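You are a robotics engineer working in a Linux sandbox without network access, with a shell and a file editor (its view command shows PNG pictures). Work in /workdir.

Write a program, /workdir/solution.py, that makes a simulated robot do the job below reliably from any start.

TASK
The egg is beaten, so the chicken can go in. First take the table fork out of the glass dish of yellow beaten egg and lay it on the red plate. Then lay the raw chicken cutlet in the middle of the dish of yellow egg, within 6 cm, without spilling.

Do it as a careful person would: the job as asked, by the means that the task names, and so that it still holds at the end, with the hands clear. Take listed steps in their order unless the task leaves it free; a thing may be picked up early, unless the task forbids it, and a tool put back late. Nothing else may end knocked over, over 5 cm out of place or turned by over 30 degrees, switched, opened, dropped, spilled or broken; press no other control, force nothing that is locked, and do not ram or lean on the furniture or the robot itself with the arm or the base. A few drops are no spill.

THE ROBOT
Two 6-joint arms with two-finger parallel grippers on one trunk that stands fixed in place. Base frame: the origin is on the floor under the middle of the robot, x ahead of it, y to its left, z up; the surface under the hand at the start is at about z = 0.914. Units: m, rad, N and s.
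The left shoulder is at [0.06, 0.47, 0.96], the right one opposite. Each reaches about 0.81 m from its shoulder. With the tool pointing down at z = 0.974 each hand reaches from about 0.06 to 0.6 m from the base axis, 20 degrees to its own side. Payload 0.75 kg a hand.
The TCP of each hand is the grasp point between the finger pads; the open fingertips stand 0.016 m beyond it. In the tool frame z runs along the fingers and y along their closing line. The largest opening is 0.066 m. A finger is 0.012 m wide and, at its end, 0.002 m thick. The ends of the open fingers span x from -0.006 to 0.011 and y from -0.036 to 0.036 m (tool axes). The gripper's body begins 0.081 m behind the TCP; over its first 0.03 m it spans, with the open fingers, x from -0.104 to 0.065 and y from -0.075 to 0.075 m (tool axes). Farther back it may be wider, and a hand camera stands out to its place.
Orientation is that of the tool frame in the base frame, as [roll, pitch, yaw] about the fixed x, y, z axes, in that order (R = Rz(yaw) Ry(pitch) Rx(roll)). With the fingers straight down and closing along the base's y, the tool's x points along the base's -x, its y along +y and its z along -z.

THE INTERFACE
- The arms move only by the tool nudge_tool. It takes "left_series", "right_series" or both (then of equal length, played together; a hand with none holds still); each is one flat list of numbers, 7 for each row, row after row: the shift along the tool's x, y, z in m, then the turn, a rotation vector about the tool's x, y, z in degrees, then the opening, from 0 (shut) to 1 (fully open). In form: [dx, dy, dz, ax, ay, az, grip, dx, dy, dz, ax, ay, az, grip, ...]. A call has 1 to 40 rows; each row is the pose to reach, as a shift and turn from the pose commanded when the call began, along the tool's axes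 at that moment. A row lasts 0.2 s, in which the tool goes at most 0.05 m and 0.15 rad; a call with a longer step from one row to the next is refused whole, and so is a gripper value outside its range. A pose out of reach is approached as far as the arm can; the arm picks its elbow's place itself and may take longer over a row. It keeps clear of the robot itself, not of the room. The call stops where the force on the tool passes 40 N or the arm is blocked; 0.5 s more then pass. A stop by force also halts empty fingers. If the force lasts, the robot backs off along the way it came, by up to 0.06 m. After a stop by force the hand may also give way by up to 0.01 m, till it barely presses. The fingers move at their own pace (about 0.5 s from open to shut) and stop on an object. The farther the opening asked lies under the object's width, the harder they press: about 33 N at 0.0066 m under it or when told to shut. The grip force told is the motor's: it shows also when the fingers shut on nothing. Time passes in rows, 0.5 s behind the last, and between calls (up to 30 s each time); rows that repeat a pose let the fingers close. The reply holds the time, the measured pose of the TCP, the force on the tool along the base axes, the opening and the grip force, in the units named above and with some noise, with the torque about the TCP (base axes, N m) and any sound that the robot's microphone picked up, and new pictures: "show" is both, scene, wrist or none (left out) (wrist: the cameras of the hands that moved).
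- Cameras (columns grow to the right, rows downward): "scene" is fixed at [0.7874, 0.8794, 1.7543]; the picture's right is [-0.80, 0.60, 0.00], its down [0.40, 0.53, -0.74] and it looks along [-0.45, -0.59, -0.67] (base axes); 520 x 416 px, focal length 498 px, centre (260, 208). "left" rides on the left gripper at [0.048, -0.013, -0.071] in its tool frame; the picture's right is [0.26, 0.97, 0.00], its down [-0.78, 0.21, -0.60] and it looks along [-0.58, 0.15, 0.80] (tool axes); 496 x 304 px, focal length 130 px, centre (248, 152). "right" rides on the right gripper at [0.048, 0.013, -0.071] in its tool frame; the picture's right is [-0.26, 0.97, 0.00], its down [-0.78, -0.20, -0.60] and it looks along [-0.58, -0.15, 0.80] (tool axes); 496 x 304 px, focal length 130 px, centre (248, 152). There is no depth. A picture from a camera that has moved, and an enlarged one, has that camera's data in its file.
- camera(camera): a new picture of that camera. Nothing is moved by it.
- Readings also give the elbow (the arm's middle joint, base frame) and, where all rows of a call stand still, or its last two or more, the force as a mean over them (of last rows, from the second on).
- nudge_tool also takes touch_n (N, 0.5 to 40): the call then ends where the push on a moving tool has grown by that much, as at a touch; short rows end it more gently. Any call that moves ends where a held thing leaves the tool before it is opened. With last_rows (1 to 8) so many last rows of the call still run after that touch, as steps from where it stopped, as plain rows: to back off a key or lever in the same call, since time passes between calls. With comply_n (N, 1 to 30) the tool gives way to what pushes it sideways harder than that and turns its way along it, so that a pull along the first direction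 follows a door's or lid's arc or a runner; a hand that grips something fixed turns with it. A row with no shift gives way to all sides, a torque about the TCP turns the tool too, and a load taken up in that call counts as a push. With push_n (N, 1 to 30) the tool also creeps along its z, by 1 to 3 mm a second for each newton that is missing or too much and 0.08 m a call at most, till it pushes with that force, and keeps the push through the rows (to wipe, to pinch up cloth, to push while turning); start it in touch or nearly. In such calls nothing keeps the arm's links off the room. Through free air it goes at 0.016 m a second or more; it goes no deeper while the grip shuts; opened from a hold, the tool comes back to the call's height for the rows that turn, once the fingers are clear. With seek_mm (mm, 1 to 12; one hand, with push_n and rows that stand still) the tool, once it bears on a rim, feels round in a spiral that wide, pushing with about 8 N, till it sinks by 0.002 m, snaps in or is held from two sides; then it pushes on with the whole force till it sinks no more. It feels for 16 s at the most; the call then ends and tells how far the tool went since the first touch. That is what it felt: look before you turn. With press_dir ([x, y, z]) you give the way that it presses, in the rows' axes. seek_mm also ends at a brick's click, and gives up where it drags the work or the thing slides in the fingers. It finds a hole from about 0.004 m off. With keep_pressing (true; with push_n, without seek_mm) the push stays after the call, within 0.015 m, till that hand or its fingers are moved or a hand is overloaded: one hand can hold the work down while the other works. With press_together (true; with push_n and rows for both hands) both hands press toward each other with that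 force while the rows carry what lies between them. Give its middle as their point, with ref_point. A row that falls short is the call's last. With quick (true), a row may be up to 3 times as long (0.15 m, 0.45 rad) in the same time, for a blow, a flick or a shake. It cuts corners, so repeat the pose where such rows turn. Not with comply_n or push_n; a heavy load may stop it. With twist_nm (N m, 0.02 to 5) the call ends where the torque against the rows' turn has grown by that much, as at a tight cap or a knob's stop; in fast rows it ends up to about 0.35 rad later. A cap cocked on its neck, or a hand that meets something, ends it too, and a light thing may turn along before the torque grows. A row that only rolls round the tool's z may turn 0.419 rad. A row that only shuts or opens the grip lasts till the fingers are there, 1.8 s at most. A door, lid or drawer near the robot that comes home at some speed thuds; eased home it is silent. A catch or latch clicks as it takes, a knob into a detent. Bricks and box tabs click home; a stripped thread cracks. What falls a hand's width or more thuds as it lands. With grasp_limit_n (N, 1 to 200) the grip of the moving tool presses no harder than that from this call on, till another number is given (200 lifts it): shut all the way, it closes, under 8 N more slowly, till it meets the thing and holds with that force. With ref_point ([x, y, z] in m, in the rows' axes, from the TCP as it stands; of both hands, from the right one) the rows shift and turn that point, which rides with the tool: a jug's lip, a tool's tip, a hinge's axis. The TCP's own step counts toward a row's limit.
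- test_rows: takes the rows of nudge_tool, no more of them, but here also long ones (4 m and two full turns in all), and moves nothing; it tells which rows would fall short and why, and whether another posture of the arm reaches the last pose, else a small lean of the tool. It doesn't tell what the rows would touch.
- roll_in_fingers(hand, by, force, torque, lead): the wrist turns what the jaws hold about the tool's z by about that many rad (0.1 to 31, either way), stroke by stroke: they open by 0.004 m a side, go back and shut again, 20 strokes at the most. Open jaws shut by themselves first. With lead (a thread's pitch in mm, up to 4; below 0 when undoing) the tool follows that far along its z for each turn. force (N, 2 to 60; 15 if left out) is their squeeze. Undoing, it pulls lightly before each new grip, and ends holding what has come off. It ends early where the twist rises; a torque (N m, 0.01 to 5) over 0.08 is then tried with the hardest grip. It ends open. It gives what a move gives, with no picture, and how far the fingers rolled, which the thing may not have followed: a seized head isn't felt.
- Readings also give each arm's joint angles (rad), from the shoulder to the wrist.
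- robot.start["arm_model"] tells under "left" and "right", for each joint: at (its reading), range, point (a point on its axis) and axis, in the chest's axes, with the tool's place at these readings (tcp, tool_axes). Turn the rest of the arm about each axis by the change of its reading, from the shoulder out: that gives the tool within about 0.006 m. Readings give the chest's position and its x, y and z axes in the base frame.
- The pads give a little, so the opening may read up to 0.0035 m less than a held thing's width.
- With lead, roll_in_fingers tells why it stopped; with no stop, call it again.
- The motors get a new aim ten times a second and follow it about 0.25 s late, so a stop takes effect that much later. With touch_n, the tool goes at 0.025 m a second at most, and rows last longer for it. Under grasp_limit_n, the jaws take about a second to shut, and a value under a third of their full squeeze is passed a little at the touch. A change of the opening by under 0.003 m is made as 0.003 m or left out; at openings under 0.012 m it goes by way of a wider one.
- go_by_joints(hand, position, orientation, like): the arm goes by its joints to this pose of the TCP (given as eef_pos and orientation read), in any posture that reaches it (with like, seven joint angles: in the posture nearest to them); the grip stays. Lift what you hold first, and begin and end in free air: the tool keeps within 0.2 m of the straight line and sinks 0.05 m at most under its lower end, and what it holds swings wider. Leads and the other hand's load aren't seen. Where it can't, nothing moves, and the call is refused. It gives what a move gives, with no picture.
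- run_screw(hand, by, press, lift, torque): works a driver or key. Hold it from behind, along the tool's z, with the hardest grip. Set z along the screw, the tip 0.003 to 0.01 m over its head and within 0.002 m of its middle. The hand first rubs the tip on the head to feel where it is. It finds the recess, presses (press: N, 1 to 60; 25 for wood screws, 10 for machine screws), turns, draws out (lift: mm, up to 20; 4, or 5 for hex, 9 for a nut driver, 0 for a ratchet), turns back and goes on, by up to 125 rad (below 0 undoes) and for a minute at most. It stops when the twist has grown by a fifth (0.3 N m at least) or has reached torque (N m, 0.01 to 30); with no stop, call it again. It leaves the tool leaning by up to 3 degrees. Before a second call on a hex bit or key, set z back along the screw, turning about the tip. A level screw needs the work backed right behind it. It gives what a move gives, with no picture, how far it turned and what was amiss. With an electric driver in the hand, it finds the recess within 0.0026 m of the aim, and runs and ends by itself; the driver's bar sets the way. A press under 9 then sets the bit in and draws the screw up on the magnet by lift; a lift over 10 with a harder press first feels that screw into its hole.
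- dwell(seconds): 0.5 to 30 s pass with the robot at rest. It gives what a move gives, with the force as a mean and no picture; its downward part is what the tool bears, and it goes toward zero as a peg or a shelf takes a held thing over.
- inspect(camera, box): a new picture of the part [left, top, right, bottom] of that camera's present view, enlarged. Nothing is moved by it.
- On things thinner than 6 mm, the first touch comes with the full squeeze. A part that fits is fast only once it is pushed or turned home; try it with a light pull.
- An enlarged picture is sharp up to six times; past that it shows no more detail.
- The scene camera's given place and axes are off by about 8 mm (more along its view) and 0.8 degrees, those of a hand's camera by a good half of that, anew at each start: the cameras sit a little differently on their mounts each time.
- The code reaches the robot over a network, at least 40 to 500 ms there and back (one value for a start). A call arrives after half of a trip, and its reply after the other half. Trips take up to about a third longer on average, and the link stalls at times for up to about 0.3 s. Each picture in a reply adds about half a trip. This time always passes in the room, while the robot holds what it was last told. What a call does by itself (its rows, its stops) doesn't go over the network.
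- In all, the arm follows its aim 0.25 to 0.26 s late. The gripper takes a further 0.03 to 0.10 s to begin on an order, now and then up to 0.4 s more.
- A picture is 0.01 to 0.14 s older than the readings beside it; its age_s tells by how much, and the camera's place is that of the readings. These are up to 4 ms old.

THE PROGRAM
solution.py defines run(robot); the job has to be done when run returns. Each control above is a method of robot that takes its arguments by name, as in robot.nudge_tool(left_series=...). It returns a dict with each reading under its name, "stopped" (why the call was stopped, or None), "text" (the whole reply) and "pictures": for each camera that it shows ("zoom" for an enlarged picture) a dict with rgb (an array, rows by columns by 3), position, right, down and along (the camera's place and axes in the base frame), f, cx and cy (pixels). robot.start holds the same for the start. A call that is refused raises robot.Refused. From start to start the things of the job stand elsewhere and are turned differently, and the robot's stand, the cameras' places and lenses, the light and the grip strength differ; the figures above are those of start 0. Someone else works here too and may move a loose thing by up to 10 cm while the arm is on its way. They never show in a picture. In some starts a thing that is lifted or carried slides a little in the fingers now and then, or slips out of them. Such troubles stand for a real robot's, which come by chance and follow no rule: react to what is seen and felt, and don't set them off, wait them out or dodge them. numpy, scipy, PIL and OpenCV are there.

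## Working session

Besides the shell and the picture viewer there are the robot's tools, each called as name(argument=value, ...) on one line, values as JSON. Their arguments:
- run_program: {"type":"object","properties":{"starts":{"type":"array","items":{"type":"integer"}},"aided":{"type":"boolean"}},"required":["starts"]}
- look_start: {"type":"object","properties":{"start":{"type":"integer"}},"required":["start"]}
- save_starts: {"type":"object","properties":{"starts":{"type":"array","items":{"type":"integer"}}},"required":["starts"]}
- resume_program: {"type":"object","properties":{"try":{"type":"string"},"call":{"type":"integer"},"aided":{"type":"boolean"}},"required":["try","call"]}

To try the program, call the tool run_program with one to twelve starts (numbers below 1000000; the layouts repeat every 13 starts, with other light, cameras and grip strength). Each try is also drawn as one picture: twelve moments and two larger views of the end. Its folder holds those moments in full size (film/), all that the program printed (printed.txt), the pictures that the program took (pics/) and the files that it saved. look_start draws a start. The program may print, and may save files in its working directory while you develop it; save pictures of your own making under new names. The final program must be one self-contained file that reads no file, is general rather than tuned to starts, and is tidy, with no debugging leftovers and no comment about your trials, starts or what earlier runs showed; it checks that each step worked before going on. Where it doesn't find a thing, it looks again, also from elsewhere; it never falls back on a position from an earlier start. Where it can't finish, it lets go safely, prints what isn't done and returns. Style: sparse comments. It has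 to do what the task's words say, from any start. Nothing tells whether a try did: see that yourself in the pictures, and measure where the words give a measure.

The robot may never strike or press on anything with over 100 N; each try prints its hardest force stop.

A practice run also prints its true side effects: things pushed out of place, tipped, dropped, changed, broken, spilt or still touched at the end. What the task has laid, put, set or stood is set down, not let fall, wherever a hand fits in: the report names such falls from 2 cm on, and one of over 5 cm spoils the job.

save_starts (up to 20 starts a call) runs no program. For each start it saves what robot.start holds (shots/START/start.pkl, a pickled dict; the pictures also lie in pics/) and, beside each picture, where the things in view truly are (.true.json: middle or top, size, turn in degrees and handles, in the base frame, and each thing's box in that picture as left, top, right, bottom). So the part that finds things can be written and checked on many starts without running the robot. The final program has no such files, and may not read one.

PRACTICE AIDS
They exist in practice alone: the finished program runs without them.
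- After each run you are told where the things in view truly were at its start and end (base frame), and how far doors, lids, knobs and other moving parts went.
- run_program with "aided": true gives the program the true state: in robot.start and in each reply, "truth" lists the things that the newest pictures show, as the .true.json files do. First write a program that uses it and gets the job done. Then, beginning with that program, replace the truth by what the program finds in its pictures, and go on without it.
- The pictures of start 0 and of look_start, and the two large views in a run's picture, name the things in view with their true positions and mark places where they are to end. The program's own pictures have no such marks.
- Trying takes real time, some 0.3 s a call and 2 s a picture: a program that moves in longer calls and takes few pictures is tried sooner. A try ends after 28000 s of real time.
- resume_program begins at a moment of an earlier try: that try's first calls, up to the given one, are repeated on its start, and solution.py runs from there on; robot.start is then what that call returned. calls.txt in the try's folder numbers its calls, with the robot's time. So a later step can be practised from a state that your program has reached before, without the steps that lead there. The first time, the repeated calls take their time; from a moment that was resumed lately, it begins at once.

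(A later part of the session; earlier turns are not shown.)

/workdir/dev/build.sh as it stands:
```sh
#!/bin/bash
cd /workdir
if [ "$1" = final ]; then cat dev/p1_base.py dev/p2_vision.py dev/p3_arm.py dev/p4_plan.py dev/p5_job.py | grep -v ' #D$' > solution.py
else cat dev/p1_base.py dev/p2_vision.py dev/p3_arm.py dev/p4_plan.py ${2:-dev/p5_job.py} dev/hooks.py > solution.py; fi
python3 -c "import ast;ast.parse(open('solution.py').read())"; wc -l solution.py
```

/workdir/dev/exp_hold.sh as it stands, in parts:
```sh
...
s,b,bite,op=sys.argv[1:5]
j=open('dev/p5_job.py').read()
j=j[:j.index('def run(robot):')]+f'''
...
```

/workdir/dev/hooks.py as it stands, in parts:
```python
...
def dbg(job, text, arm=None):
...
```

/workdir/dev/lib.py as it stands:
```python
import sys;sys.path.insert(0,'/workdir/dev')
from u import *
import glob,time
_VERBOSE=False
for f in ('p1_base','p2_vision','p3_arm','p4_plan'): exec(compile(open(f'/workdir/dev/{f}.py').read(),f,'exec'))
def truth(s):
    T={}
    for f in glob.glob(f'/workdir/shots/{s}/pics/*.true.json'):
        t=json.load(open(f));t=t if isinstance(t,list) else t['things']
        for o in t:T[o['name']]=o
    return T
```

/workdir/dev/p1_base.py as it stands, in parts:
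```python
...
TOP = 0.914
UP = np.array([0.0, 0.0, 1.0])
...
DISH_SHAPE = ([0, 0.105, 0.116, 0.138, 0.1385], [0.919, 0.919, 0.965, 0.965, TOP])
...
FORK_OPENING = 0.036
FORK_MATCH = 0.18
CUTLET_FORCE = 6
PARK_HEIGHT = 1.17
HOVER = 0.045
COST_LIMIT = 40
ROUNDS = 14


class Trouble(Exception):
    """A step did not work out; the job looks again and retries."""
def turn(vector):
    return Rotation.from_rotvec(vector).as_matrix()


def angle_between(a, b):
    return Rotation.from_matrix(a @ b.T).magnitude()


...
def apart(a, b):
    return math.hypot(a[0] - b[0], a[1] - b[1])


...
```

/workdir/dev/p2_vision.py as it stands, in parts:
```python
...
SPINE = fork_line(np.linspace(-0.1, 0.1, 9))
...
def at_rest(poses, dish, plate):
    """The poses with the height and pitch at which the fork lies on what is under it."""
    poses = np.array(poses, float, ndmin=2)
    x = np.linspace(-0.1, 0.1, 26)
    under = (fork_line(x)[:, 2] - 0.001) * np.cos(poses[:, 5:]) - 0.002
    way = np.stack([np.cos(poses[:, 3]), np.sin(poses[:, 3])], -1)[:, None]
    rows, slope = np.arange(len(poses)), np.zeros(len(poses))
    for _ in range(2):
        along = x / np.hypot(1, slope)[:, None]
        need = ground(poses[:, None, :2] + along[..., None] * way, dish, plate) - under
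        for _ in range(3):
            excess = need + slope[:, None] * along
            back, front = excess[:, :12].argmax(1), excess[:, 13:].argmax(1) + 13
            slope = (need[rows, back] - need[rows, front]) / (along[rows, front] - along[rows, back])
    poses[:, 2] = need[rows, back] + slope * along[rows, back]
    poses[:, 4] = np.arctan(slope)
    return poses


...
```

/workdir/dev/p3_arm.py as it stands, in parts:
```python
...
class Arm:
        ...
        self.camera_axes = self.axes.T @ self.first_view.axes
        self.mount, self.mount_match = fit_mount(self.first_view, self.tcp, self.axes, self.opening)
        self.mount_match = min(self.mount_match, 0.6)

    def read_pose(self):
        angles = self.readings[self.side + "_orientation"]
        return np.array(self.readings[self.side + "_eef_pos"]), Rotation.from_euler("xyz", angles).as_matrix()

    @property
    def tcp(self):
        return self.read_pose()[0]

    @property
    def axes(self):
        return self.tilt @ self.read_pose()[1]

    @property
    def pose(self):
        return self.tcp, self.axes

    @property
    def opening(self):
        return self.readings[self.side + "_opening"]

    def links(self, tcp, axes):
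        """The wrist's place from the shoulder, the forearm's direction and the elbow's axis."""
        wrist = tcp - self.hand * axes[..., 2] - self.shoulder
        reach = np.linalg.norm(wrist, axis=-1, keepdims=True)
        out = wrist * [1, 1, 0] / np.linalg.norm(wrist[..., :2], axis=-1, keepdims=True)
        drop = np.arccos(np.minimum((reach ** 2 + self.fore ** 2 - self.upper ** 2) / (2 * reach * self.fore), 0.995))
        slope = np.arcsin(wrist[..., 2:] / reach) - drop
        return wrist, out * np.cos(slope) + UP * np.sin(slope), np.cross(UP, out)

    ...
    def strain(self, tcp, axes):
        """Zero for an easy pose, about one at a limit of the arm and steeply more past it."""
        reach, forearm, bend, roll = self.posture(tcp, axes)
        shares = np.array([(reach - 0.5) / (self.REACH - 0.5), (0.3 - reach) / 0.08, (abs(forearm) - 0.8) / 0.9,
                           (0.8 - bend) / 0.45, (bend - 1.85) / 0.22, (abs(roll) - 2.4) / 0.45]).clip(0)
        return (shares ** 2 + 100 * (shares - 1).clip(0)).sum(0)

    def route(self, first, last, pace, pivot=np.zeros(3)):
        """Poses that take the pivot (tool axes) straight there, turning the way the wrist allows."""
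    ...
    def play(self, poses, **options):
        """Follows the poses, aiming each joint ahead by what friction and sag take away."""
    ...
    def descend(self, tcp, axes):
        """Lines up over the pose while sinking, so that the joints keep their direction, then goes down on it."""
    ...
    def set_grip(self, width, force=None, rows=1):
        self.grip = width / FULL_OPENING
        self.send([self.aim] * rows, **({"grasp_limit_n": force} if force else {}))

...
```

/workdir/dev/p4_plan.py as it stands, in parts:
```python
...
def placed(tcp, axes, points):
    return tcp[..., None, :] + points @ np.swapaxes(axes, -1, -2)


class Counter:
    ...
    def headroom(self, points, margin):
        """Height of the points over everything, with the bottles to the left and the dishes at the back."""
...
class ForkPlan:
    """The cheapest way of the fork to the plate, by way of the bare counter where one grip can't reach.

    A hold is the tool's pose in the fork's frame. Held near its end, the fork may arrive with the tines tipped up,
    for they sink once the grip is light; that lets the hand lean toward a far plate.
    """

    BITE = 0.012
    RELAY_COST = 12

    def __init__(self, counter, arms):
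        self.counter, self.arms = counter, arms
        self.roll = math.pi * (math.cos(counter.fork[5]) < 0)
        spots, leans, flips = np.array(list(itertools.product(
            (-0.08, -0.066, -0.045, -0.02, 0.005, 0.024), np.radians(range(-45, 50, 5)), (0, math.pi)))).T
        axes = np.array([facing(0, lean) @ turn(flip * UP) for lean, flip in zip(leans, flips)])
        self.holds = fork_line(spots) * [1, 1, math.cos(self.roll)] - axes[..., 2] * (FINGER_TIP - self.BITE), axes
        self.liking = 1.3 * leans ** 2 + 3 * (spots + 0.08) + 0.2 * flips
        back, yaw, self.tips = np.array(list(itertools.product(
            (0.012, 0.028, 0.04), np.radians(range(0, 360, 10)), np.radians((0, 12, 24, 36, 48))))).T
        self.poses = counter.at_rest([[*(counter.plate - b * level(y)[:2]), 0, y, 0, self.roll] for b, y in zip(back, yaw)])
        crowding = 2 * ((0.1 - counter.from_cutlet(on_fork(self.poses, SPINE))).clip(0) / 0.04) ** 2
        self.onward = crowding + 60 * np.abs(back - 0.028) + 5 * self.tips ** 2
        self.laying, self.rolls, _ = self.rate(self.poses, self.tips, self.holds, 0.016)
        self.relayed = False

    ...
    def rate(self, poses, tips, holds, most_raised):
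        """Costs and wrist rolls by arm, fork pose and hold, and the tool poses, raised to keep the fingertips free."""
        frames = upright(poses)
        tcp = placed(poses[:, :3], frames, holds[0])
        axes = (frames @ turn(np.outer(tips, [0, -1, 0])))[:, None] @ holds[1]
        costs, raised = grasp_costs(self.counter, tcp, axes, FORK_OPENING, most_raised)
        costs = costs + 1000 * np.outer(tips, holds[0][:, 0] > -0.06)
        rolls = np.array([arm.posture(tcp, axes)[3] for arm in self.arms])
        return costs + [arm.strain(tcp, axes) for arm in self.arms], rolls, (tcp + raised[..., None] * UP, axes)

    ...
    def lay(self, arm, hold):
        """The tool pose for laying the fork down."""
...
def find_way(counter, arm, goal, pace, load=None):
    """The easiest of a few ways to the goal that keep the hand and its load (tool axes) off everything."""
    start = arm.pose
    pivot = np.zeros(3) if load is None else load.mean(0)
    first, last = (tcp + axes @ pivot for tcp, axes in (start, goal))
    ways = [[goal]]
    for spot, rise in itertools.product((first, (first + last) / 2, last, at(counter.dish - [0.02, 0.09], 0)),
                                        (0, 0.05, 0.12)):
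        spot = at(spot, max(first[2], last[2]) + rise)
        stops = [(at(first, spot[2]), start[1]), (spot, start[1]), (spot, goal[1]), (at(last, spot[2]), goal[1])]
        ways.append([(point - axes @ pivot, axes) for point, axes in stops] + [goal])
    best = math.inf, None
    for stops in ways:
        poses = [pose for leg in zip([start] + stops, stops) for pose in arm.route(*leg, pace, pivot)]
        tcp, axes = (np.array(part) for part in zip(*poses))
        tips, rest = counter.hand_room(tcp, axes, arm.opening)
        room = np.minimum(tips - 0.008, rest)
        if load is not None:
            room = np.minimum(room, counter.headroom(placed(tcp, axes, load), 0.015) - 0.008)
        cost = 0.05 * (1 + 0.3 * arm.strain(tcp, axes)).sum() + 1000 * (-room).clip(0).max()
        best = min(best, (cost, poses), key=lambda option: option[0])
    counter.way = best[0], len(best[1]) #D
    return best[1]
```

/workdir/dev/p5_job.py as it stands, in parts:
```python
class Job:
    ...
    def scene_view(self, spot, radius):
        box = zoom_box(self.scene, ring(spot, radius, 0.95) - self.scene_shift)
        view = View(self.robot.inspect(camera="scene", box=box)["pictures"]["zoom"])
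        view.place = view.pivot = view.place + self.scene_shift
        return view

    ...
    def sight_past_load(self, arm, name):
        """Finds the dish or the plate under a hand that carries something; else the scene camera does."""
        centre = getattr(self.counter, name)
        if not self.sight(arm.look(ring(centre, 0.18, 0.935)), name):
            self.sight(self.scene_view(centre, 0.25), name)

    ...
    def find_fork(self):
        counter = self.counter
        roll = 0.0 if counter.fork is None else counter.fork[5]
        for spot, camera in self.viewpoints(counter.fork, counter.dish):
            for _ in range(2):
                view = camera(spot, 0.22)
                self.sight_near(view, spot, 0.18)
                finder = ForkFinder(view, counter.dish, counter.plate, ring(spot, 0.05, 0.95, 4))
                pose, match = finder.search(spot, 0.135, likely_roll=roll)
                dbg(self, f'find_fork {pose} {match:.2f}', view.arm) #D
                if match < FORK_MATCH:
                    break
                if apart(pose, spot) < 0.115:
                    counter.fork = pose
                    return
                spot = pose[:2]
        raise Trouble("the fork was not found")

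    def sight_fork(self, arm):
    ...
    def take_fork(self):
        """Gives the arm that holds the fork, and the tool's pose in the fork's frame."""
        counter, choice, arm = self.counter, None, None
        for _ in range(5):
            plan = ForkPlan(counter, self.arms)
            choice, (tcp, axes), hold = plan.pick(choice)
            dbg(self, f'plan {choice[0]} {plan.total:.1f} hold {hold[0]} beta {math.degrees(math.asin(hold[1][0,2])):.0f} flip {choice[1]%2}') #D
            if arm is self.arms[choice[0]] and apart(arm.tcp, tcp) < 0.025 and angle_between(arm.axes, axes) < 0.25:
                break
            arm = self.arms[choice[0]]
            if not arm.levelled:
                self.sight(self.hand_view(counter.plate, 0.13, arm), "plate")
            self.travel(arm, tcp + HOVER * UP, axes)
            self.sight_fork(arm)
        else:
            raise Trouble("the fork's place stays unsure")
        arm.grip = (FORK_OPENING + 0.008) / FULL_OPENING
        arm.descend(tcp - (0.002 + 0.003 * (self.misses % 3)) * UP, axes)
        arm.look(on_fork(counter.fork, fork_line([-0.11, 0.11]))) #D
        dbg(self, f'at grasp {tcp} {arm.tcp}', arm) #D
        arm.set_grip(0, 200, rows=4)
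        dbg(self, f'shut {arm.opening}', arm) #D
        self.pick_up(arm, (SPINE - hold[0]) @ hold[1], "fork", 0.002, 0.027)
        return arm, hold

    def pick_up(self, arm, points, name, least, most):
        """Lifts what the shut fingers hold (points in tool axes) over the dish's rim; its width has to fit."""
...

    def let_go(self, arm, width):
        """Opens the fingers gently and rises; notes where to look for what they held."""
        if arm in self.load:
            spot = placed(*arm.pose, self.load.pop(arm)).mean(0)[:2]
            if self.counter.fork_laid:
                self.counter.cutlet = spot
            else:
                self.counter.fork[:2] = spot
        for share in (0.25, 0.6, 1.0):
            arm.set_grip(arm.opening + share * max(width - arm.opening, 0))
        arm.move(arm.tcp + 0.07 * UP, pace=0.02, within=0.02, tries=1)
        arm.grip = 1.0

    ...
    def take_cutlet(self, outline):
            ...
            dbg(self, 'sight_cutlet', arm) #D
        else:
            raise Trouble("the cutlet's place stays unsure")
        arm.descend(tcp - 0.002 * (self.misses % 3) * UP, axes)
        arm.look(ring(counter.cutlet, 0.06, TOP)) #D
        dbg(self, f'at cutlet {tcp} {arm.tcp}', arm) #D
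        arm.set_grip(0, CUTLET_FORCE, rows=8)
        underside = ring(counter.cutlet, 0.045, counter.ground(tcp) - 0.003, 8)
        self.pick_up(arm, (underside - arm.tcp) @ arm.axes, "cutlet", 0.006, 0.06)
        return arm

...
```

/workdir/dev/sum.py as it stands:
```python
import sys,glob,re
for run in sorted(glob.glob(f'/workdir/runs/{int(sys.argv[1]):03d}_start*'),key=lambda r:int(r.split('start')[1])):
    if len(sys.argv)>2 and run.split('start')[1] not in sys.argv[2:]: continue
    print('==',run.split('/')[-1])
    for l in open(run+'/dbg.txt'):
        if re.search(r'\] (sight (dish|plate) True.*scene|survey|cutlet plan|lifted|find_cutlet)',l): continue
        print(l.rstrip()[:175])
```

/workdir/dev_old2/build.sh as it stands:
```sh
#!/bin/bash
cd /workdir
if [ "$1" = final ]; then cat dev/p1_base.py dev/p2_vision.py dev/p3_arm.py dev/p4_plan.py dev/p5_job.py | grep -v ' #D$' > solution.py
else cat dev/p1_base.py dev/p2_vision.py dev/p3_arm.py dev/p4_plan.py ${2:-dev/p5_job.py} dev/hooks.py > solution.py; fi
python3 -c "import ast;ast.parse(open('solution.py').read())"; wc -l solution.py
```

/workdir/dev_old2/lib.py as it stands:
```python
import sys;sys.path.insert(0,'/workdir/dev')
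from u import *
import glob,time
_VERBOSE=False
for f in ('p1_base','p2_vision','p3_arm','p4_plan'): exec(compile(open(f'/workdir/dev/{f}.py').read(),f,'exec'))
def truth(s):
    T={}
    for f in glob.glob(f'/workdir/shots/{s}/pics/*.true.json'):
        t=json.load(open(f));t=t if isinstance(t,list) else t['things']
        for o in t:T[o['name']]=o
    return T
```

View /workdir/view/a.png

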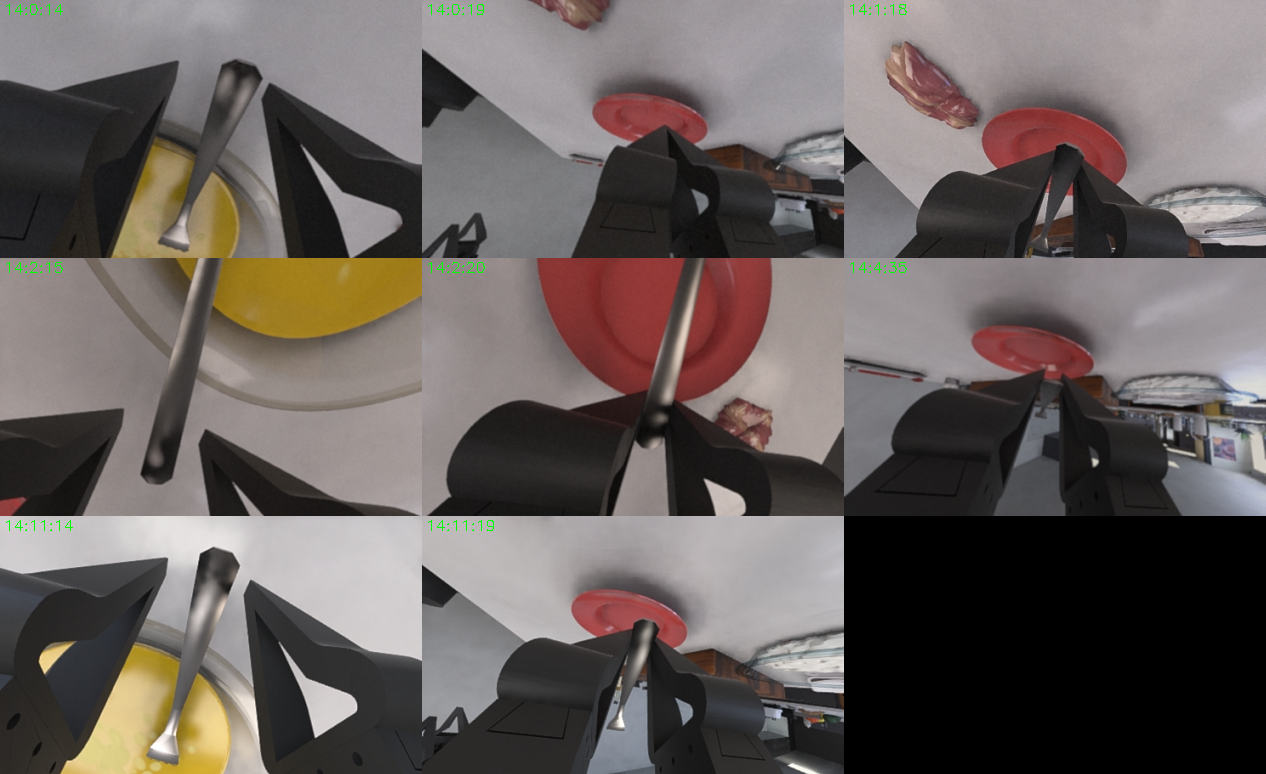

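```bash
cd /workdir && cp -r dev dev_v1 && python3 - <<'E'
import re
def sub(f,a,b):
    s=open(f).read();assert s.count(a)==1,(f,a,s.count(a));open(f,'w').write(s.replace(a,b))
f='dev/p1_base.py'
sub(f,'FORK_MATCH = 0.18\n','FORK_MATCH, SURE_FORK_MATCH = 0.18, 0.34\n')
sub(f,'HOVER = 0.045\n','HOVER = 0.045\nCLEARANCE = 0.035\nLEG = 0.035\n')

f='dev/p3_arm.py'
sub(f,'''    def links(self, tcp, axes):''','''    @property
    def squeeze(self):
        return self.readings[self.side + "_grasp_force"]

    def links(self, tcp, axes):''')

f='dev/p4_plan.py'
sub(f,'BITE = 0.012','BITE = 0.015')
sub(f,'3 * (spots + 0.08) + 0.2 * flips','np.interp(spots, (-0.08, -0.066, 0.024), (3, 0, 0.3)) + 0.2 * flips')
sub(f,'np.radians((0, 12, 24, 36, 48))','np.radians(range(-24, 50, 12))')
sub(f,'+ 5 * self.tips ** 2','+ np.where(self.tips > 0, 5, 60) * self.tips ** 2')
sub(f,'np.outer(tips, holds[0][:, 0] > -0.06)','np.outer(tips > 0, holds[0][:, 0] > -0.06)')
sub(f,'(0, 0.05, 0.12)):','(0, 0.025, 0.05, 0.12)):')
sub(f,'''        if load is not None:
            room = np.minimum(room, counter.headroom(placed(tcp, axes, load), 0.015) - 0.008)
        cost = 0.05 * (1 + 0.3 * arm.strain(tcp, axes)).sum() + 1000 * (-room).clip(0).max()
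''','''        cost = pace * (1 + 0.3 * arm.strain(tcp, axes)).sum() + 1000 * (-room).clip(0).max()
        if load is not None:
            lack = (CLEARANCE - counter.headroom(placed(tcp, axes, load), 0.015)).clip(0)
            cost += 2e5 * pace * (lack ** 2).sum()
''')

f='dev/p5_job.py'
s=open(f).read()
a=s.index('        self.pick_up(arm, (SPINE - hold[0])');b=s.index('    def let_go(')
s=s[:a]+'''        self.check_grip(arm, "fork", 0.002, 0.027)
        self.load[arm] = (SPINE - hold[0]) @ hold[1]
        return arm, hold

    def check_grip(self, arm, name, least, most):
        if not least < arm.opening < most:
            self.misses += 1
            raise Trouble(f"the fingers missed the {name}")

    def way_up(self, arm):
        """Poses that lift the load over everything near it."""
        rise = CLEARANCE - self.counter.headroom(placed(*arm.pose, self.load[arm]), 0.12)
        return arm.route(arm.pose, (arm.tcp + max(rise, 0.02) * UP, arm.axes), 0.013)

    def carry_fork(self, arm, poses, trail):
        """Goes in short legs, which it adds to the trail; gives False as soon as the fork has slid.

        The handle tapers, so a slide shows in the opening.
        """
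        width, squeeze = arm.opening, arm.squeeze
        tines = [placed(*pose, self.load[arm])[-1] for pose in [arm.pose] + poses]
        legs = np.cumsum(np.linalg.norm(np.diff(tines, axis=0), axis=1)) // LEG
        for leg in np.unique(legs):
            trail.append([pose for pose, each in zip(poses, legs) if each == leg])
            arm.play(trail[-1])
            if not width - 0.001 < arm.opening < width + 0.0004 or arm.squeeze < squeeze / 2:
                return False
            width = min(width, arm.opening)
        return True

    def after_slide(self, arm, hold, trail):
        """Puts a fork back that may have drooped into the dish; past the dish, gives the hold for the worst droop."""
        dbg(self, f'slid_fork {arm.opening} {arm.squeeze} leg {len(trail)}', arm) #D
        arm.set_grip(0, rows=4)
        if apart(placed(*trail[-2][-1], self.load[arm])[-1], self.counter.dish) < DISH_SHAPE[0][2]:
            arm.set_grip(0, 4)
            arm.play([pose for leg in trail for pose in leg][::-1])
            arm.set_grip(0, rows=3)
            dbg(self, f'back_fork {arm.opening}', arm) #D
            raise Trouble("the fork slid in the fingers")
        tines = arm.axes @ self.load[arm][-1]
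        length = np.linalg.norm(tines)
        droop = math.asin(min((arm.tcp[2] - TOP) / length, 1)) + math.asin(tines[2] / length)
        hold = hold[0], turn([0, -droop, 0]) @ hold[1]
        self.load[arm] = (SPINE - hold[0]) @ hold[1]
        return hold

    def lay_fork(self, arm, hold):
        trail, sighted = [[arm.pose]], False
        steady = self.carry_fork(arm, self.way_up(arm), trail)
        for _ in range(8):
            if not steady:
                hold = self.after_slide(arm, hold, trail)
                steady = self.carry_fork(arm, self.way_up(arm), trail)
                continue
            plan = ForkPlan(self.counter, self.arms)
            tcp, axes = plan.lay(arm, hold)
            dbg(self, f'lay {plan.poses[plan.best]} tip {math.degrees(plan.tips[plan.best]):.0f} {plan.total:.1f}') #D
            if sighted and apart(arm.tcp, tcp) < 0.04 and angle_between(arm.axes, axes) < 0.3:
                break
            way = find_way(self.counter, arm, (tcp + HOVER * UP, axes), 0.014, self.load[arm])
            sighted = steady = self.carry_fork(arm, way, trail)
            if steady:
                self.sight_past_load(arm, "plate")
        else:
            raise Trouble("the fork did not reach the plate")
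        arm.descend(tcp, axes)
        for force in (5, 3, 1):
            arm.set_grip(0, force, rows=7)
            dbg(self, f'pivot_fork {force} {arm.squeeze} {arm.opening}', arm) #D
        self.scene_view(plan.poses[plan.best], 0.13) #D
        dbg(self, f'at lay {tcp} {arm.tcp} {arm.opening}', arm) #D
        self.let_go(arm, FORK_OPENING)

'''+s[b:]
open(f,'w').write(s)
sub(f,'''        self.pick_up(arm, (underside - arm.tcp) @ arm.axes, "cutlet", 0.006, 0.06)
''','''        self.check_grip(arm, "cutlet", 0.006, 0.06)
        self.load[arm] = (underside - arm.tcp) @ arm.axes
        arm.play(self.way_up(arm))
        self.check_grip(arm, "cutlet", 0.006, 0.06)
''')
sub(f,'''            for _ in range(2):
                view = camera(spot, 0.22)''','''            for _ in range(3):
                view = camera(spot, 0.22)''')
sub(f,'''                if apart(pose, spot) < 0.115:
                    counter.fork = pose
                    return
''','''                if apart(pose, spot) < 0.115:
                    if view.arm or match > SURE_FORK_MATCH:
                        counter.fork = pose
                        return
                    camera = self.hand_view
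''')
E
export OMP_NUM_THREADS=1 OPENBLAS_NUM_THREADS=1; python3 /tmp/t.py
```

```text
0  | l 5.3 s -0.066 z -3 b 15 f1 st 0.5 roll -0.3 -> [ 0.48 -0.13] yaw 280 off 0.040 tip 36 lean 47 st 0.8 cut 0.11 1.3s
1  | l 1.2 s -0.066 z -3 b 20 f0 st 0.0 roll 1.6 -> [0.48 0.04] yaw 300 off 0.040 tip 0 lean 16 st 0.1 cut 0.12 0.9s
2  | l 2.9 s 0.004 z -2 b 40 f1 st 0.0 roll 0.0 -> [0.49 0.  ] yaw 290 off 0.028 tip 0 lean 38 st 0.4 cut 0.11 1.2s
3  | l 1.9 s -0.066 z -3 b 5 f0 st 0.0 roll 0.6 -> [ 0.49 -0.02] yaw 300 off 0.040 tip 12 lean 13 st 1.8 cut 0.11 0.9s
4  | l 2.4 s -0.067 z -4 b 35 f0 st 0.0 roll -0.8 -> [ 0.5  -0.12] yaw 310 off 0.040 tip 12 lean 43 st 0.7 cut 0.09 1.2s
5  | l 5.6 s -0.066 z -3 b 0 f0 st 1.1 roll 2.8 -> [ 0.52 -0.03] yaw 280 off 0.040 tip 36 lean 32 st 0.9 cut 0.10 1.0s
6  | l 1.9 s -0.067 z -4 b 35 f0 st 0.1 roll 0.2 -> [ 0.47 -0.06] yaw 280 off 0.040 tip 12 lean 43 st 0.1 cut 0.10 1.0s
7  | l 1.7 s -0.066 z -3 b 20 f0 st 0.0 roll -1.6 -> [0.51 0.02] yaw 310 off 0.040 tip 0 lean 16 st 0.4 cut 0.11 1.0s
9  | l 3.4 s -0.067 z -4 b 35 f0 st 0.0 roll -2.0 -> [ 0.48 -0.13] yaw 290 off 0.040 tip 12 lean 43 st 0.7 cut 0.09 0.9s
10  | l 3.7 s -0.066 z -3 b 20 f0 st 0.9 roll 2.3 -> [ 0.54 -0.04] yaw 290 off 0.040 tip 24 lean 40 st 0.4 cut 0.11 1.0s
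11  | l 6.1 s -0.066 z -3 b 0 f0 st 0.6 roll 2.4 -> [ 0.49 -0.12] yaw 290 off 0.040 tip 48 lean 44 st 0.6 cut 0.10 0.9s
12  | l 2.0 s -0.067 z -4 b 30 f0 st 0.1 roll 2.0 -> [ 0.5  -0.03] yaw 290 off 0.040 tip 12 lean 38 st 0.1 cut 0.11 1.0s
```

```bash
cd /workdir && python3 - <<'E'
def sub(f,a,b):
    s=open(f).read();assert s.count(a)==1,(f,a,s.count(a));open(f,'w').write(s.replace(a,b))
f='dev/p4_plan.py'
sub(f,'''        self.liking = 1.3 * leans ** 2 + np.interp(spots, (-0.08, -0.066, 0.024), (3, 0, 0.3)) + 0.2 * flips
''','''        at_palm = ((SPINE - self.holds[0][:, None]) @ axes)[..., 2].min(1) < -0.055
        self.liking = 1.3 * leans ** 2 + 3 * (spots != -0.066) + 0.2 * flips + 1000 * at_palm
''')
E
export OMP_NUM_THREADS=1 OPENBLAS_NUM_THREADS=1; python3 /tmp/t.py | sed -n '3p'; dev/build.sh
```

```text
2  | l 3.1 s -0.066 z -4 b 25 f1 st 0.1 roll 0.0 -> [0.49 0.01] yaw 280 off 0.040 tip 12 lean 33 st 0.1 cut 0.12 1.3s
1286 solution.py
```

run_program(starts=[0,6,9,10,12], aided=true)

```text
start 0: the program ran to its end; ended at 192 s after 94 calls; force stops 0; side effects: none; picture: runs/019_start0/film.png
truly, at the start (base frame, m): table fork middle [0.438, 0.202, 0.963], turned 165.0 degrees; red side plate middle [0.49, -0.17, 0.928], turned -107.0 degrees; chicken cutlet middle [0.357, -0.05, 0.921]; egg pie dish middle [0.367, 0.265, 0.94], turned -161.0 degrees; lid middle [0.354, 0.626, 1.109], turned -90.0 degrees; olive oil bottle middle [0.354, 0.626, 1.015], turned -90.0 degrees; nozzle cap middle [0.336, 0.552, 1.096], turned -80.0 degrees; nozzle cap middle [0.395, 0.56, 1.041], turned -80.0 degrees; oil squeeze bottle middle [0.336, 0.552, 1.0], turned -80.0 degrees; vinegar squeeze bottle middle [0.395, 0.56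, 0.972], turned -80.0 degrees; cayenne jar lid middle [0.559, 0.516, 1.014], turned -38.0 degrees; cayenne pepper jar middle [0.559, 0.516, 0.966], turned -38.0 degrees
truly, at the end (base frame, m): table fork middle [0.482, -0.145, 0.948], turned -71.0 degrees; red side plate middle [0.49, -0.17, 0.928], turned -107.0 degrees; chicken cutlet middle [0.369, 0.259, 0.926]; egg pie dish middle [0.366, 0.266, 0.94], turned -160.0 degrees; nozzle cap middle [0.336, 0.552, 1.096], turned -80.0 degrees; lid middle [0.354, 0.626, 1.109], turned -90.0 degrees; oil squeeze bottle middle [0.336, 0.552, 1.0], turned -80.0 degrees; nozzle cap middle [0.395, 0.56, 1.041], turned -80.0 degrees; olive oil bottle middle [0.354, 0.626, 1.015], turned -90.0 degrees; vinegar squeeze bottle middle [0.395, 0.56, 0.972], turned -80.0 degrees; cayenne jar lid middle [0.559, 0.516, 1.014], turned -38.0 degrees; cayenne pepper jar middle [0.559, 0.516, 0.966], turned -38.0 degrees
truly, parts that move: utensil unit top drawer slides from 0 (shut) to 460 (open) mm: 0 at the start, 0 to 0 on the way, 0 at the end
Looking again: the fork slid in the fingers

start 6: the program ran to its end; ended at 123 s after 69 calls; force stops 0; side effects: none; picture: runs/019_start6/film.png
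truly, at the start (base frame, m): table fork middle [0.336, 0.395, 0.963], turned -20.0 degrees; red side plate middle [0.479, -0.101, 0.928], turned -144.0 degrees; chicken cutlet middle [0.357, 0.0, 0.921]; egg pie dish middle [0.401, 0.326, 0.94], turned 14.0 degrees; oil squeeze bottle middle [0.336, 0.602, 1.0], turned -80.0 degrees; nozzle cap middle [0.395, 0.61, 1.041], turned -80.0 degrees; vinegar squeeze bottle middle [0.395, 0.61, 0.972], turned -80.0 degrees
truly, at the end (base frame, m): table fork middle [0.468, -0.055, 0.943], turned -79.0 degrees; red side plate middle [0.479, -0.101, 0.928], turned -144.0 degrees; chicken cutlet middle [0.404, 0.325, 0.926]; egg pie dish middle [0.401, 0.326, 0.94], turned 14.0 degrees; oil squeeze bottle middle [0.336, 0.602, 1.0], turned -80.0 degrees; nozzle cap middle [0.395, 0.61, 1.041], turned -80.0 degrees; vinegar squeeze bottle middle [0.395, 0.61, 0.972], turned -80.0 degrees
truly, parts that move: utensil unit top drawer slides from 0 (shut) to 460 (open) mm: 0 at the start, 0 to 0 on the way, 0 at the end; dish cupboard left door turns from 0 (shut) to 105 (open) degrees: 0 at the start, 0 to 0 on the way, 0 at the end

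start 9: the program ran to its end; ended at 386 s after 155 calls; force stops 0; side effects: none; picture: runs/019_start9/film.png
truly, at the start (base frame, m): table fork middle [0.304, 0.172, 0.963], turned 48.0 degrees; red side plate middle [0.496, -0.171, 0.928], turned 92.0 degrees; chicken cutlet middle [0.357, -0.05, 0.921]; egg pie dish middle [0.392, 0.206, 0.94], turned 82.0 degrees; nozzle cap middle [0.336, 0.552, 1.096], turned -80.0 degrees
truly, at the end (base frame, m): table fork middle [0.512, -0.176, 0.944], turned -49.0 degrees; red side plate middle [0.496, -0.171, 0.928], turned 93.0 degrees; chicken cutlet middle [0.404, 0.199, 0.926]; egg pie dish middle [0.402, 0.202, 0.94], turned 87.0 degrees; nozzle cap middle [0.336, 0.552, 1.096], turned -80.0 degrees; oil squeeze bottle middle [0.336, 0.552, 1.0], turned -80.0 degrees; olive oil bottle middle [0.354, 0.626, 1.015], turned -90.0 degrees; vinegar squeeze bottle middle [0.395, 0.56, 0.972], turned -80.0 degrees; cayenne jar lid middle [0.559, 0.516, 1.014], turned -38.0 degrees; cayenne pepper jar middle [0.559, 0.516, 0.966], turned -38.0 degrees
truly, parts that move: utensil unit top drawer slides from 0 (shut) to 460 (open) mm: 0 at the start, 0 to 0 on the way, 0 at the end
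Looking again: the fork slid in the fingers
Looking again: the left arm was stopped: stopped in row 3 (left hand): the held thing left the tool; the commanded pose is now the measured one
Looking again: the left arm was stopped: stopped in row 1 (left hand): the held thing left the tool; the commanded pose is now the measured one
Looking again: the fork is no longer where it was
Looking again: the fork is no longer where it was
Looking again: the cutlet is out of reach

start 10: the program ran to its end; ended at 131 s after 70 calls; force stops 0; side effects: none; picture: runs/019_start10/film.png
truly, at the start (base frame, m): table fork middle [0.53, 0.344, 0.963], turned -140.0 degrees; red side plate middle [0.555, -0.075, 0.928], turned -49.0 degrees; chicken cutlet middle [0.407, 0.0, 0.921]; egg pie dish middle [0.438, 0.323, 0.94], turned -107.0 degrees; lid middle [0.404, 0.676, 1.109], turned -90.0 degrees; olive oil bottle middle [0.404, 0.676, 1.015], turned -90.0 degrees; nozzle cap middle [0.386, 0.602, 1.096], turned -80.0 degrees; oil squeeze bottle middle [0.386, 0.602, 1.0], turned -80.0 degrees; nozzle cap middle [0.445, 0.61, 1.041], turned -80.0 degrees; vinegar squeeze bottle middle [0.445, 0.61, 0.972], turned -80.0 degrees; cayenne jar lid middle [0.609, 0.566, 1.014], turned -38.0 degrees; cayenne pepper jar middle [0.609, 0.566, 0.966], turned -38.0 degrees
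truly, at the end (base frame, m): table fork middle [0.538, -0.03, 0.943], turned -68.0 degrees; red side plate middle [0.555, -0.075, 0.928], turned -49.0 degrees; chicken cutlet middle [0.444, 0.321, 0.926]; egg pie dish middle [0.438, 0.323, 0.94], turned -107.0 degrees; nozzle cap middle [0.386, 0.602, 1.096], turned -80.0 degrees; oil squeeze bottle middle [0.386, 0.602, 1.0], turned -80.0 degrees; lid middle [0.404, 0.676, 1.109], turned -90.0 degrees; nozzle cap middle [0.445, 0.61, 1.041], turned -80.0 degrees; olive oil bottle middle [0.404, 0.676, 1.015], turned -90.0 degrees; vinegar squeeze bottle middle [0.445, 0.61, 0.972], turned -80.0 degrees; cayenne jar lid middle [0.609, 0.566, 1.014], turned -38.0 degrees
truly, parts that move: utensil unit top drawer slides from 0 (shut) to 460 (open) mm: 0 at the start, 0 to 0 on the way, 0 at the end; dish cupboard left door turns from 0 (shut) to 105 (open) degrees: 0 at the start, 0 to 0 on the way, 0 at the end

start 12: the program ran to its end; ended at 120 s after 67 calls; force stops 0; side effects: table fork was let fall 3 cm into its place; picture: runs/019_start12/film.png
truly, at the start (base frame, m): table fork middle [0.496, 0.433, 0.963], turned -107.0 degrees; red side plate middle [0.514, -0.068, 0.928], turned -36.0 degrees; chicken cutlet middle [0.357, 0.05, 0.921]; egg pie dish middle [0.43, 0.365, 0.94], turned -73.0 degrees; nozzle cap middle [0.336, 0.652, 1.096], turned -80.0 degrees; oil squeeze bottle middle [0.336, 0.652, 1.0], turned -80.0 degrees; nozzle cap middle [0.395, 0.66, 1.041], turned -80.0 degrees; vinegar squeeze bottle middle [0.395, 0.66, 0.972], turned -80.0 degrees
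truly, at the end (base frame, m): table fork middle [0.484, -0.026, 0.944], turned -64.0 degrees; red side plate middle [0.514, -0.068, 0.928], turned -36.0 degrees; chicken cutlet middle [0.436, 0.362, 0.926]; egg pie dish middle [0.43, 0.365, 0.94], turned -73.0 degrees; nozzle cap middle [0.336, 0.652, 1.096], turned -80.0 degrees; oil squeeze bottle middle [0.336, 0.652, 1.0], turned -80.0 degrees; nozzle cap middle [0.395, 0.66, 1.041], turned -80.0 degrees; vinegar squeeze bottle middle [0.395, 0.66, 0.972], turned -80.0 degrees; olive oil bottle middle [0.354, 0.726, 1.015], turned -90.0 degrees
```

```bash
cd /workdir && python3 dev/sum.py 19 9 | cut -c1-150; python3 dev/ev.py 19 19
```

```text
== 019_start9
[6 16s] sight dish True dish_err [7. 2.] left tilt [-1.1  0.2] mm 0.90
[9 21s] find_fork [ 0.3929  0.2384  0.9269  3.3514  0.0036 -0.1464] 0.28 | fork [0.304, 0.172, 0.963] 0.838 21
[11 28s] sight dish True dish_err [7. 2.] left tilt [-1.2  0.5] mm 0.90
[11 28s] find_fork [0.3117 0.1681 0.9622 0.8833 0.3504 0.0714] 0.70 | fork [0.304, 0.172, 0.963] 0.838 21
[11 28s] plan 0 3.4 hold [-0.0666 -0.     -0.0036] beta 35 flip 0
[13 37s] sight dish True dish_err [1. 2.] left tilt [-0.6  2.3] mm 0.90
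[13 37s] sight_fork [0.3051 0.1704 0.9644 0.8722 0.3632 0.1133] 0.91 seen 1.00 | fork [0.304, 0.172, 0.963] 0.838 21
[13 37s] plan 0 2.4 hold [-0.0666 -0.     -0.0036] beta 35 flip 0
[16 43s] at grasp [0.2642 0.1218 0.9846] [0.264  0.1214 0.9811] | fork [0.304, 0.172, 0.963] 0.838 21 F [1.7, -2.7, 6.1]
[17 46s] shut 0.0112 | fork [0.304, 0.172, 0.963] 0.855 21
[18 47s] slid_fork 0.0119 33.1 leg 2 | fork [0.301, 0.169, 0.983] 0.855 31
[22 54s] back_fork 0.0122 | fork [0.303, 0.173, 0.967] 0.855 13
[22 54s] TROUBLE the fork slid in the fingers
[29 65s] find_fork [0.3354 0.1892 0.955  0.8371 0.2797 0.0822] 0.29 | fork [0.327, 0.19, 0.956] 0.838 16
[31 74s] sight dish True dish_err [-3.  1.] left tilt [-1.6  2.5] mm 0.90
[31 74s] find_fork [0.3264 0.1867 0.9542 0.8772 0.2926 0.0577] 0.54 | fork [0.327, 0.19, 0.956] 0.838 16
[31 74s] plan 0 7.3 hold [-0.083  -0.      0.0041] beta 35 flip 0
[33 83s] sight dish True dish_err [-0. -1.] left tilt [-1.3  2.5] mm 0.90
[33 83s] sight_fork [0.3275 0.186  0.9583 0.8654 0.3104 0.0681] 1.16 seen 1.00 | fork [0.327, 0.19, 0.956] 0.838 16
[33 83s] plan 0 4.7 hold [-0.0687  0.      0.0029] beta 35 flip 0
[36 90s] at grasp [0.2857 0.1369 0.9821] [0.2864 0.1361 0.9844] | fork [0.327, 0.19, 0.956] 0.838 16 F [0.6, -8.6, 17.8]
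[37 93s] shut 0.0139 | fork [0.331, 0.191, 0.956] 0.838 16
  [38] l 3 [0.2873, 0.1364, 1.0103] [-0.6, 1.1, -1.4] 0.0 25.8 stopped in row 3 (left hand): the held thing left the tool; the commanded pose is now t
[38 95s] TROUBLE the left arm was stopped: stopped in row 3 (left hand): the held thing left the tool; the commanded pose is now the measured one
[45 109s] sight dish True dish_err [-7. -9.] left tilt [-2.7  2.7] mm 0.90
[45 109s] sight plate True plate_err [10. 10.] left tilt [-1.7  2.4] mm 0.90
[47 112s] sight dish True dish_err [-3. -2.] left tilt [-2.5  2.4] mm 0.90
[47 112s] find_fork [0.3989 0.2002 0.9253 1.1341 0.0079 0.0925] 0.28 | fork [0.402, 0.202, 0.927] 1.100 1
[47 112s] plan 0 26.1 hold [ 0.0245 -0.      0.0099] beta -35 flip 0
[49 124s] sight dish True dish_err [-7.  1.] left tilt [-2.9  2.4] mm 0.90
[49 124s] sight_fork [0.3964 0.2013 0.9263 1.0934 0.002  0.0444] 0.36 seen 1.00 | fork [0.402, 0.202, 0.927] 1.100 1
[49 124s] plan 0 23.3 hold [0.0246 0.     0.0087] beta -35 flip 0
[52 130s] at grasp [0.4077 0.2231 0.935 ] [0.4074 0.2219 0.9334] | fork [0.402, 0.202, 0.927] 1.100 1 F [2.6, -0.3, 6.5]
[53 132s] shut 0.0059 | fork [0.4, 0.203, 0.927] 1.117 1
[54 134s] slid_fork 0.0066 0.6 leg 2 | fork [0.401, 0.203, 0.95] 1.100 9
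  [55] l 4 [0.4083, 0.2217, 0.9599] [0.6, -0.2, 0.5] 0.0 25.0 stopped in row 1 (left hand): the held thing left the tool; the commanded pose is now th
[55 135s] TROUBLE the left arm was stopped: stopped in row 1 (left hand): the held thing left the tool; the commanded pose is now the measured one
[62 146s] find_fork [0.4086 0.1997 0.9262 1.1099 0.0067 0.0083] 0.22 | fork [0.4, 0.203, 0.927] 1.100 1
[64 154s] sight dish True dish_err [-6. -2.] left tilt [-1.6  3.3] mm 0.90
[64 154s] find_fork [ 0.3944  0.1983  0.9263  1.1541 -0.0013  0.0164] 0.29 | fork [0.4, 0.203, 0.927] 1.100 1
[64 154s] plan 0 25.9 hold [-0.066  -0.      0.0088] beta 0 flip 0
[66 164s] sight dish True dish_err [-1. -1.] left tilt [-1.5  2.4] mm 0.90
[66 164s] sight_fork [0.3982 0.1973 0.9274 1.1414 0.0125 0.0336] 0.47 seen 1.00 | fork [0.4, 0.203, 0.927] 1.100 1
[66 164s] plan 1 15.0 hold [-0.0458 -0.      0.0067] beta 45 flip 0
[69 175s] sight plate True plate_err [-3.  7.] right tilt [-2.4  1.3] mm 0.89
[71 180s] sight dish True dish_err [3. 4.] right tilt [-3.4  3.4] mm 0.89
[71 180s] sight_fork [0.3773 0.2132 0.9252 1.2493 0.0067 0.2059] 0.22 seen 0.89 | fork [0.4, 0.203, 0.927] 1.100 1
[71 180s] TROUBLE the fork is no longer where it was
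[74 187s] find_fork [0.4071 0.2001 0.9261 1.0924 0.0092 0.017 ] 0.21 | fork [0.4, 0.203, 0.927] 1.100 1
[76 196s] sight dish True dish_err [-6.  1.] left tilt [-0.8  3.1] mm 0.90
[76 196s] find_fork [ 0.3939  0.2015  0.9265  1.1407 -0.0002  0.0674] 0.29 | fork [0.4, 0.203, 0.927] 1.100 1
[76 196s] plan 1 22.2 hold [-0.0457 -0.      0.0081] beta 45 flip 0
[79 210s] sight dish True dish_err [3. 3.] right tilt [-3.4  3.7] mm 0.89
[79 210s] sight_fork [ 0.3775  0.2142  0.9271  1.2901 -0.004  -0.1734] 0.30 seen 0.89 | fork [0.4, 0.203, 0.927] 1.100 1
[79 210s] plan 0 26.8 hold [-0.066   0.      0.0082] beta 0 flip 1
[83 230s] sight dish True dish_err [-7.  1.] left tilt [-0.4  2.6] mm 0.90
[83 230s] sight_fork [ 0.3795  0.2153  0.9306  1.3767 -0.0352 -0.0082] 0.03 seen 0.56 | fork [0.4, 0.203, 0.927] 1.100 1
[83 230s] TROUBLE the fork is no longer where it was
[86 242s] sight dish True dish_err [-8. -7.] left tilt [-2.4  2.8] mm 0.90
[86 242s] sight plate True plate_err [10.  9.] left tilt [-1.5  2.2] mm 0.90
[88 245s] sight dish True dish_err [-4.  0.] left tilt [-1.5  2.9] mm 0.90
[88 245s] find_fork [0.3944 0.2032 0.9257 1.1051 0.0113 0.0698] 0.33 | fork [0.4, 0.203, 0.927] 1.100 1
[88 245s] plan 0 24.1 hold [-0.0661  0.      0.0086] beta 0 flip 0
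[90 254s] sight dish True dish_err [-0. -1.] left tilt [-1.4  2.2] mm 0.90
[90 254s] sight_fork [0.398  0.198  0.9288 1.1329 0.03   0.0303] 0.49 seen 1.00 | fork [0.4, 0.203, 0.927] 1.100 1
[90 254s] plan 0 5.8 hold [-0.0662 -0.      0.0044] beta 0 flip 0
[93 261s] at grasp [0.37   0.1381 0.9351] [0.3714 0.1381 0.9354] | fork [0.4, 0.203, 0.927] 1.100 1 F [2.4, -2.6, 9.4]
[94 263s] shut 0.0145 | fork [0.402, 0.202, 0.927] 1.082 1
[97 268s] lay [ 0.4844 -0.1436  0.9477  5.5851  0.0314  0.    ] tip 48 4.7
[113 294s] sight plate True plate_err [-1. -3.] left tilt [1.3 0.8] mm 0.90
[113 294s] lay [ 0.477  -0.1524  0.9477  5.4105  0.0314  0.    ] tip 48 4.5
[116 302s] pivot_fork 5 6.1 0.0149 | fork [0.492, -0.157, 0.95] -0.873 1
[117 304s] pivot_fork 3 3.9 0.0152 | fork [0.492, -0.157, 0.95] -0.873 1
[118 307s] pivot_fork 1 2.8 0.0152 | fork [0.491, -0.157, 0.95] -0.873 1
[119 307s] at lay [ 0.4346 -0.1018  0.9634] [ 0.4362 -0.0979  0.9604] 0.0152 | fork [0.491, -0.157, 0.95] -0.873 1 F [-9.2, 15.0, -1.4]
[125 317s] sight dish True dish_err [1. 7.] left tilt [0.3 0.7] mm 0.90
[125 317s] sight plate True plate_err [19. 10.] left tilt [-0.9  0.3] mm 0.90
[128 326s] sight plate True plate_err [-3.  7.] right tilt [-2.8  1.3] mm 0.89
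[128 326s] find_fork [ 0.5083 -0.1661  0.9455  5.5055  0.0584  0.1801] 0.68 | fork [0.512, -0.176, 0.944] -0.855 3
[131 336s] TROUBLE the cutlet is out of reach
[134 339s] find_fork [ 0.519  -0.1729  0.9457  5.4267  0.0657 -0.0463] 0.49 | fork [0.512, -0.176, 0.944] -0.855 3
[137 349s] sight_cutlet cutlet_err [ 2. -8.]
[140 353s] at cutlet [ 0.3503 -0.0501  0.9316] [ 0.3501 -0.049   0.9337] | fork [0.512, -0.176, 0.944] -0.855 3 F [4.8, -6.8, 15.0]
[144 364s] sight dish True dish_err [ 1. -1.] left tilt [-1.4  0.2] mm 0.90
[147 368s] at egg [0.4004 0.2059 0.9422] [0.3998 0.206  0.9419] 0.0241 | fork [0.512, -0.176, 0.944] -0.855 3 F [1.1, 0.0, 6.7]
[154 380s] find_fork [ 0.5176 -0.1721  0.9456  5.4334  0.0551 -0.02  ] 0.49 | fork [0.512, -0.176, 0.944] -0.855 3
019_start0 0.0s o9.5 F33 r64 a5; 4.2s o11.2 F32 r65 a45; 5.8s o10.7 F33 r65 a45; end7| 0.0s o11.0 F5 r66 a1; end3| 0.0s o15.0 F33 r83 a18; 12.0s o15.0 F33 r82 a23; 16.9s o14.7 F33 r81 a29; end47|
019_start10 0.0s o9.3 F28 r66 a7; end41|
019_start12 0.0s o11.1 F33 r65 a19; end32|
019_start6 0.0s o12.0 F33 r63 a28; 24.3s o11.8 F33 r60 a24; end34|
019_start9 0.0s o11.2 F34 r67 a32; 1.6s o11.9 F33 r69 a45; end5| 0.0s o12.2 F5 r68 a29; end3| 0.0s o13.9 F33 r76 a42; 2.1s o0.0 F26 r156 a54; end3| 0.0s o5.9 F33 r21 a47; 1.5s o6.6 F1 r22 a55; 2.7s o0.0 F25 r39 a90; end4| 0.0s o14.5 F33 r72 a7; 25.2s o14.2 F33 r70 a14; 34.8s o13.9 F33 r68 a15; end39|
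```

```bash
cd /workdir && python3 dev/sum.py 19 0 6 10 12 | grep -E "==|slid|back|pivot|at lay|shut|TROU" | cut -c1-170
```

```text
== 019_start0
[18 41s] shut 0.0095 | fork [0.437, 0.203, 0.963] 2.880 21
[21 45s] slid_fork 0.0112 32.0 leg 4 | fork [0.455, 0.2, 1.01] 2.880 58
[25 52s] back_fork 0.011 | fork [0.434, 0.206, 0.965] 2.862 13
[25 52s] TROUBLE the fork slid in the fingers
[38 83s] shut 0.015 | fork [0.401, 0.224, 0.954] 2.950 15
[63 130s] pivot_fork 5 6.8 0.0155 | fork [0.481, -0.145, 0.957] -1.239 8
[64 132s] pivot_fork 3 3.8 0.0158 | fork [0.481, -0.145, 0.956] -1.239 6
[65 134s] pivot_fork 1 3.4 0.0158 | fork [0.481, -0.145, 0.955] -1.239 5
[66 134s] at lay [ 0.4534 -0.064   0.9599] [ 0.4548 -0.0622  0.9572] 0.0158 | fork [0.481, -0.145, 0.955] -1.239 5 F [11.4, -14.2, 1.2]
== 019_start6
[15 31s] shut 0.012 | fork [0.336, 0.394, 0.963] -0.332 21
[37 65s] pivot_fork 5 6.3 0.0122 | fork [0.467, -0.058, 0.965] -1.361 12
[38 67s] pivot_fork 3 2.3 0.012 | fork [0.467, -0.06, 0.95] -1.379 16
[39 69s] pivot_fork 1 2.7 0.012 | fork [0.467, -0.06, 0.95] -1.379 16
[40 69s] at lay [ 0.4545 -0.0027  0.9575] [ 0.4532 -0.0018  0.9498] 0.012 | fork [0.467, -0.06, 0.95] -1.379 16 F [-1.8, 2.3, 2.2]
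== 019_start10
[15 34s] shut 0.0093 | fork [0.53, 0.344, 0.963] -2.443 21
[39 75s] pivot_fork 5 7.3 0.0099 | fork [0.536, -0.026, 0.99] -1.187 22
[40 77s] pivot_fork 3 3.1 0.01 | fork [0.538, -0.031, 0.953] -1.204 15
[41 79s] pivot_fork 1 3.2 0.0101 | fork [0.538, -0.031, 0.952] -1.204 14
[42 79s] at lay [0.5163 0.025  0.957 ] [0.5169 0.0272 0.9533] 0.0101 | fork [0.538, -0.031, 0.952] -1.204 14 F [-1.3, 1.7, 1.7]
== 019_start12
[15 29s] shut 0.0111 | fork [0.494, 0.433, 0.963] -1.868 21
[36 61s] pivot_fork 5 7.5 0.0111 | fork [0.49, -0.032, 0.975] -1.082 13
[37 63s] pivot_fork 3 4.2 0.0115 | fork [0.49, -0.032, 0.973] -1.082 13
[38 65s] pivot_fork 1 3.7 0.0115 | fork [0.49, -0.032, 0.971] -1.082 12
[39 65s] at lay [0.4635 0.026  0.9587] [0.4619 0.0253 0.9563] 0.0115 | fork [0.49, -0.032, 0.971] -1.082 12 F [-4.1, 4.4, 1.4]
```

```bash
cd /workdir && sed -n '34,40p' runs/019_start12/calls.txt | cut -c1-160; cat > solution.py <<'E'
def run(robot):
    def go(w,rows,**k):
        d=robot.nudge_tool(left_series=[0,0,0,0,0,0,w/0.066]*rows,show='none',**k)
        t=d['truth'];t=t if isinstance(t,list) else t['things'];f=[o for o in t if 'fork' in o['name']]
        print(round(w,4),k,d['time_s'],d['left_opening'],d['left_grasp_force'],f and (f[0]['centre'],f[0]['tilt']),d['stopped']);return d
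    robot.inspect(camera='scene',box=[200,50,500,290])
    w=go(0,3)['left_opening']
    for dw in (-0.001,-0.0005,0,0.0005,0.001,0.0015):
        go(w+dw,5);go(0,2,grasp_limit_n=1)
E
grep -n "cutlet" runs/019_start9/dbg.txt | cut -c1-150 | head
```

```text
34 57.1 s nudge_tool
35 58.8 s nudge_tool
36 60.8 s nudge_tool
37 62.9 s nudge_tool
38 65.0 s nudge_tool
39 65.2 s inspect
40 67.2 s nudge_tool
3:[3 11s] survey dish_err [-1. 11.] plate_err [-0. 12.] cutlet_err [ 0. 10.]
22:[28 65s] survey dish_err [11.  1.] plate_err [9. 3.] cutlet_err [9. 1.]
37:[45 109s] survey dish_err [-7. -9.] plate_err [10. 10.] cutlet_err [192. 584.]
51:[61 146s] survey dish_err [11.  1.] plate_err [9. 3.] cutlet_err [10.  1.]
66:[73 187s] survey dish_err [11.  1.] plate_err [9. 3.] cutlet_err [10.  1.]
80:[86 242s] survey dish_err [-8. -7.] plate_err [10.  9.] cutlet_err [192. 582.]
98:[125 317s] survey dish_err [1. 7.] plate_err [19. 10.] cutlet_err [198. 578.]
101:[131 336s] find_cutlet cutlet_err [202. 574.]
102:[131 336s] cutlet plan left 2388.3 [5. 0. 0. 0.]
103:[131 336s] TROUBLE the cutlet is out of reach
```

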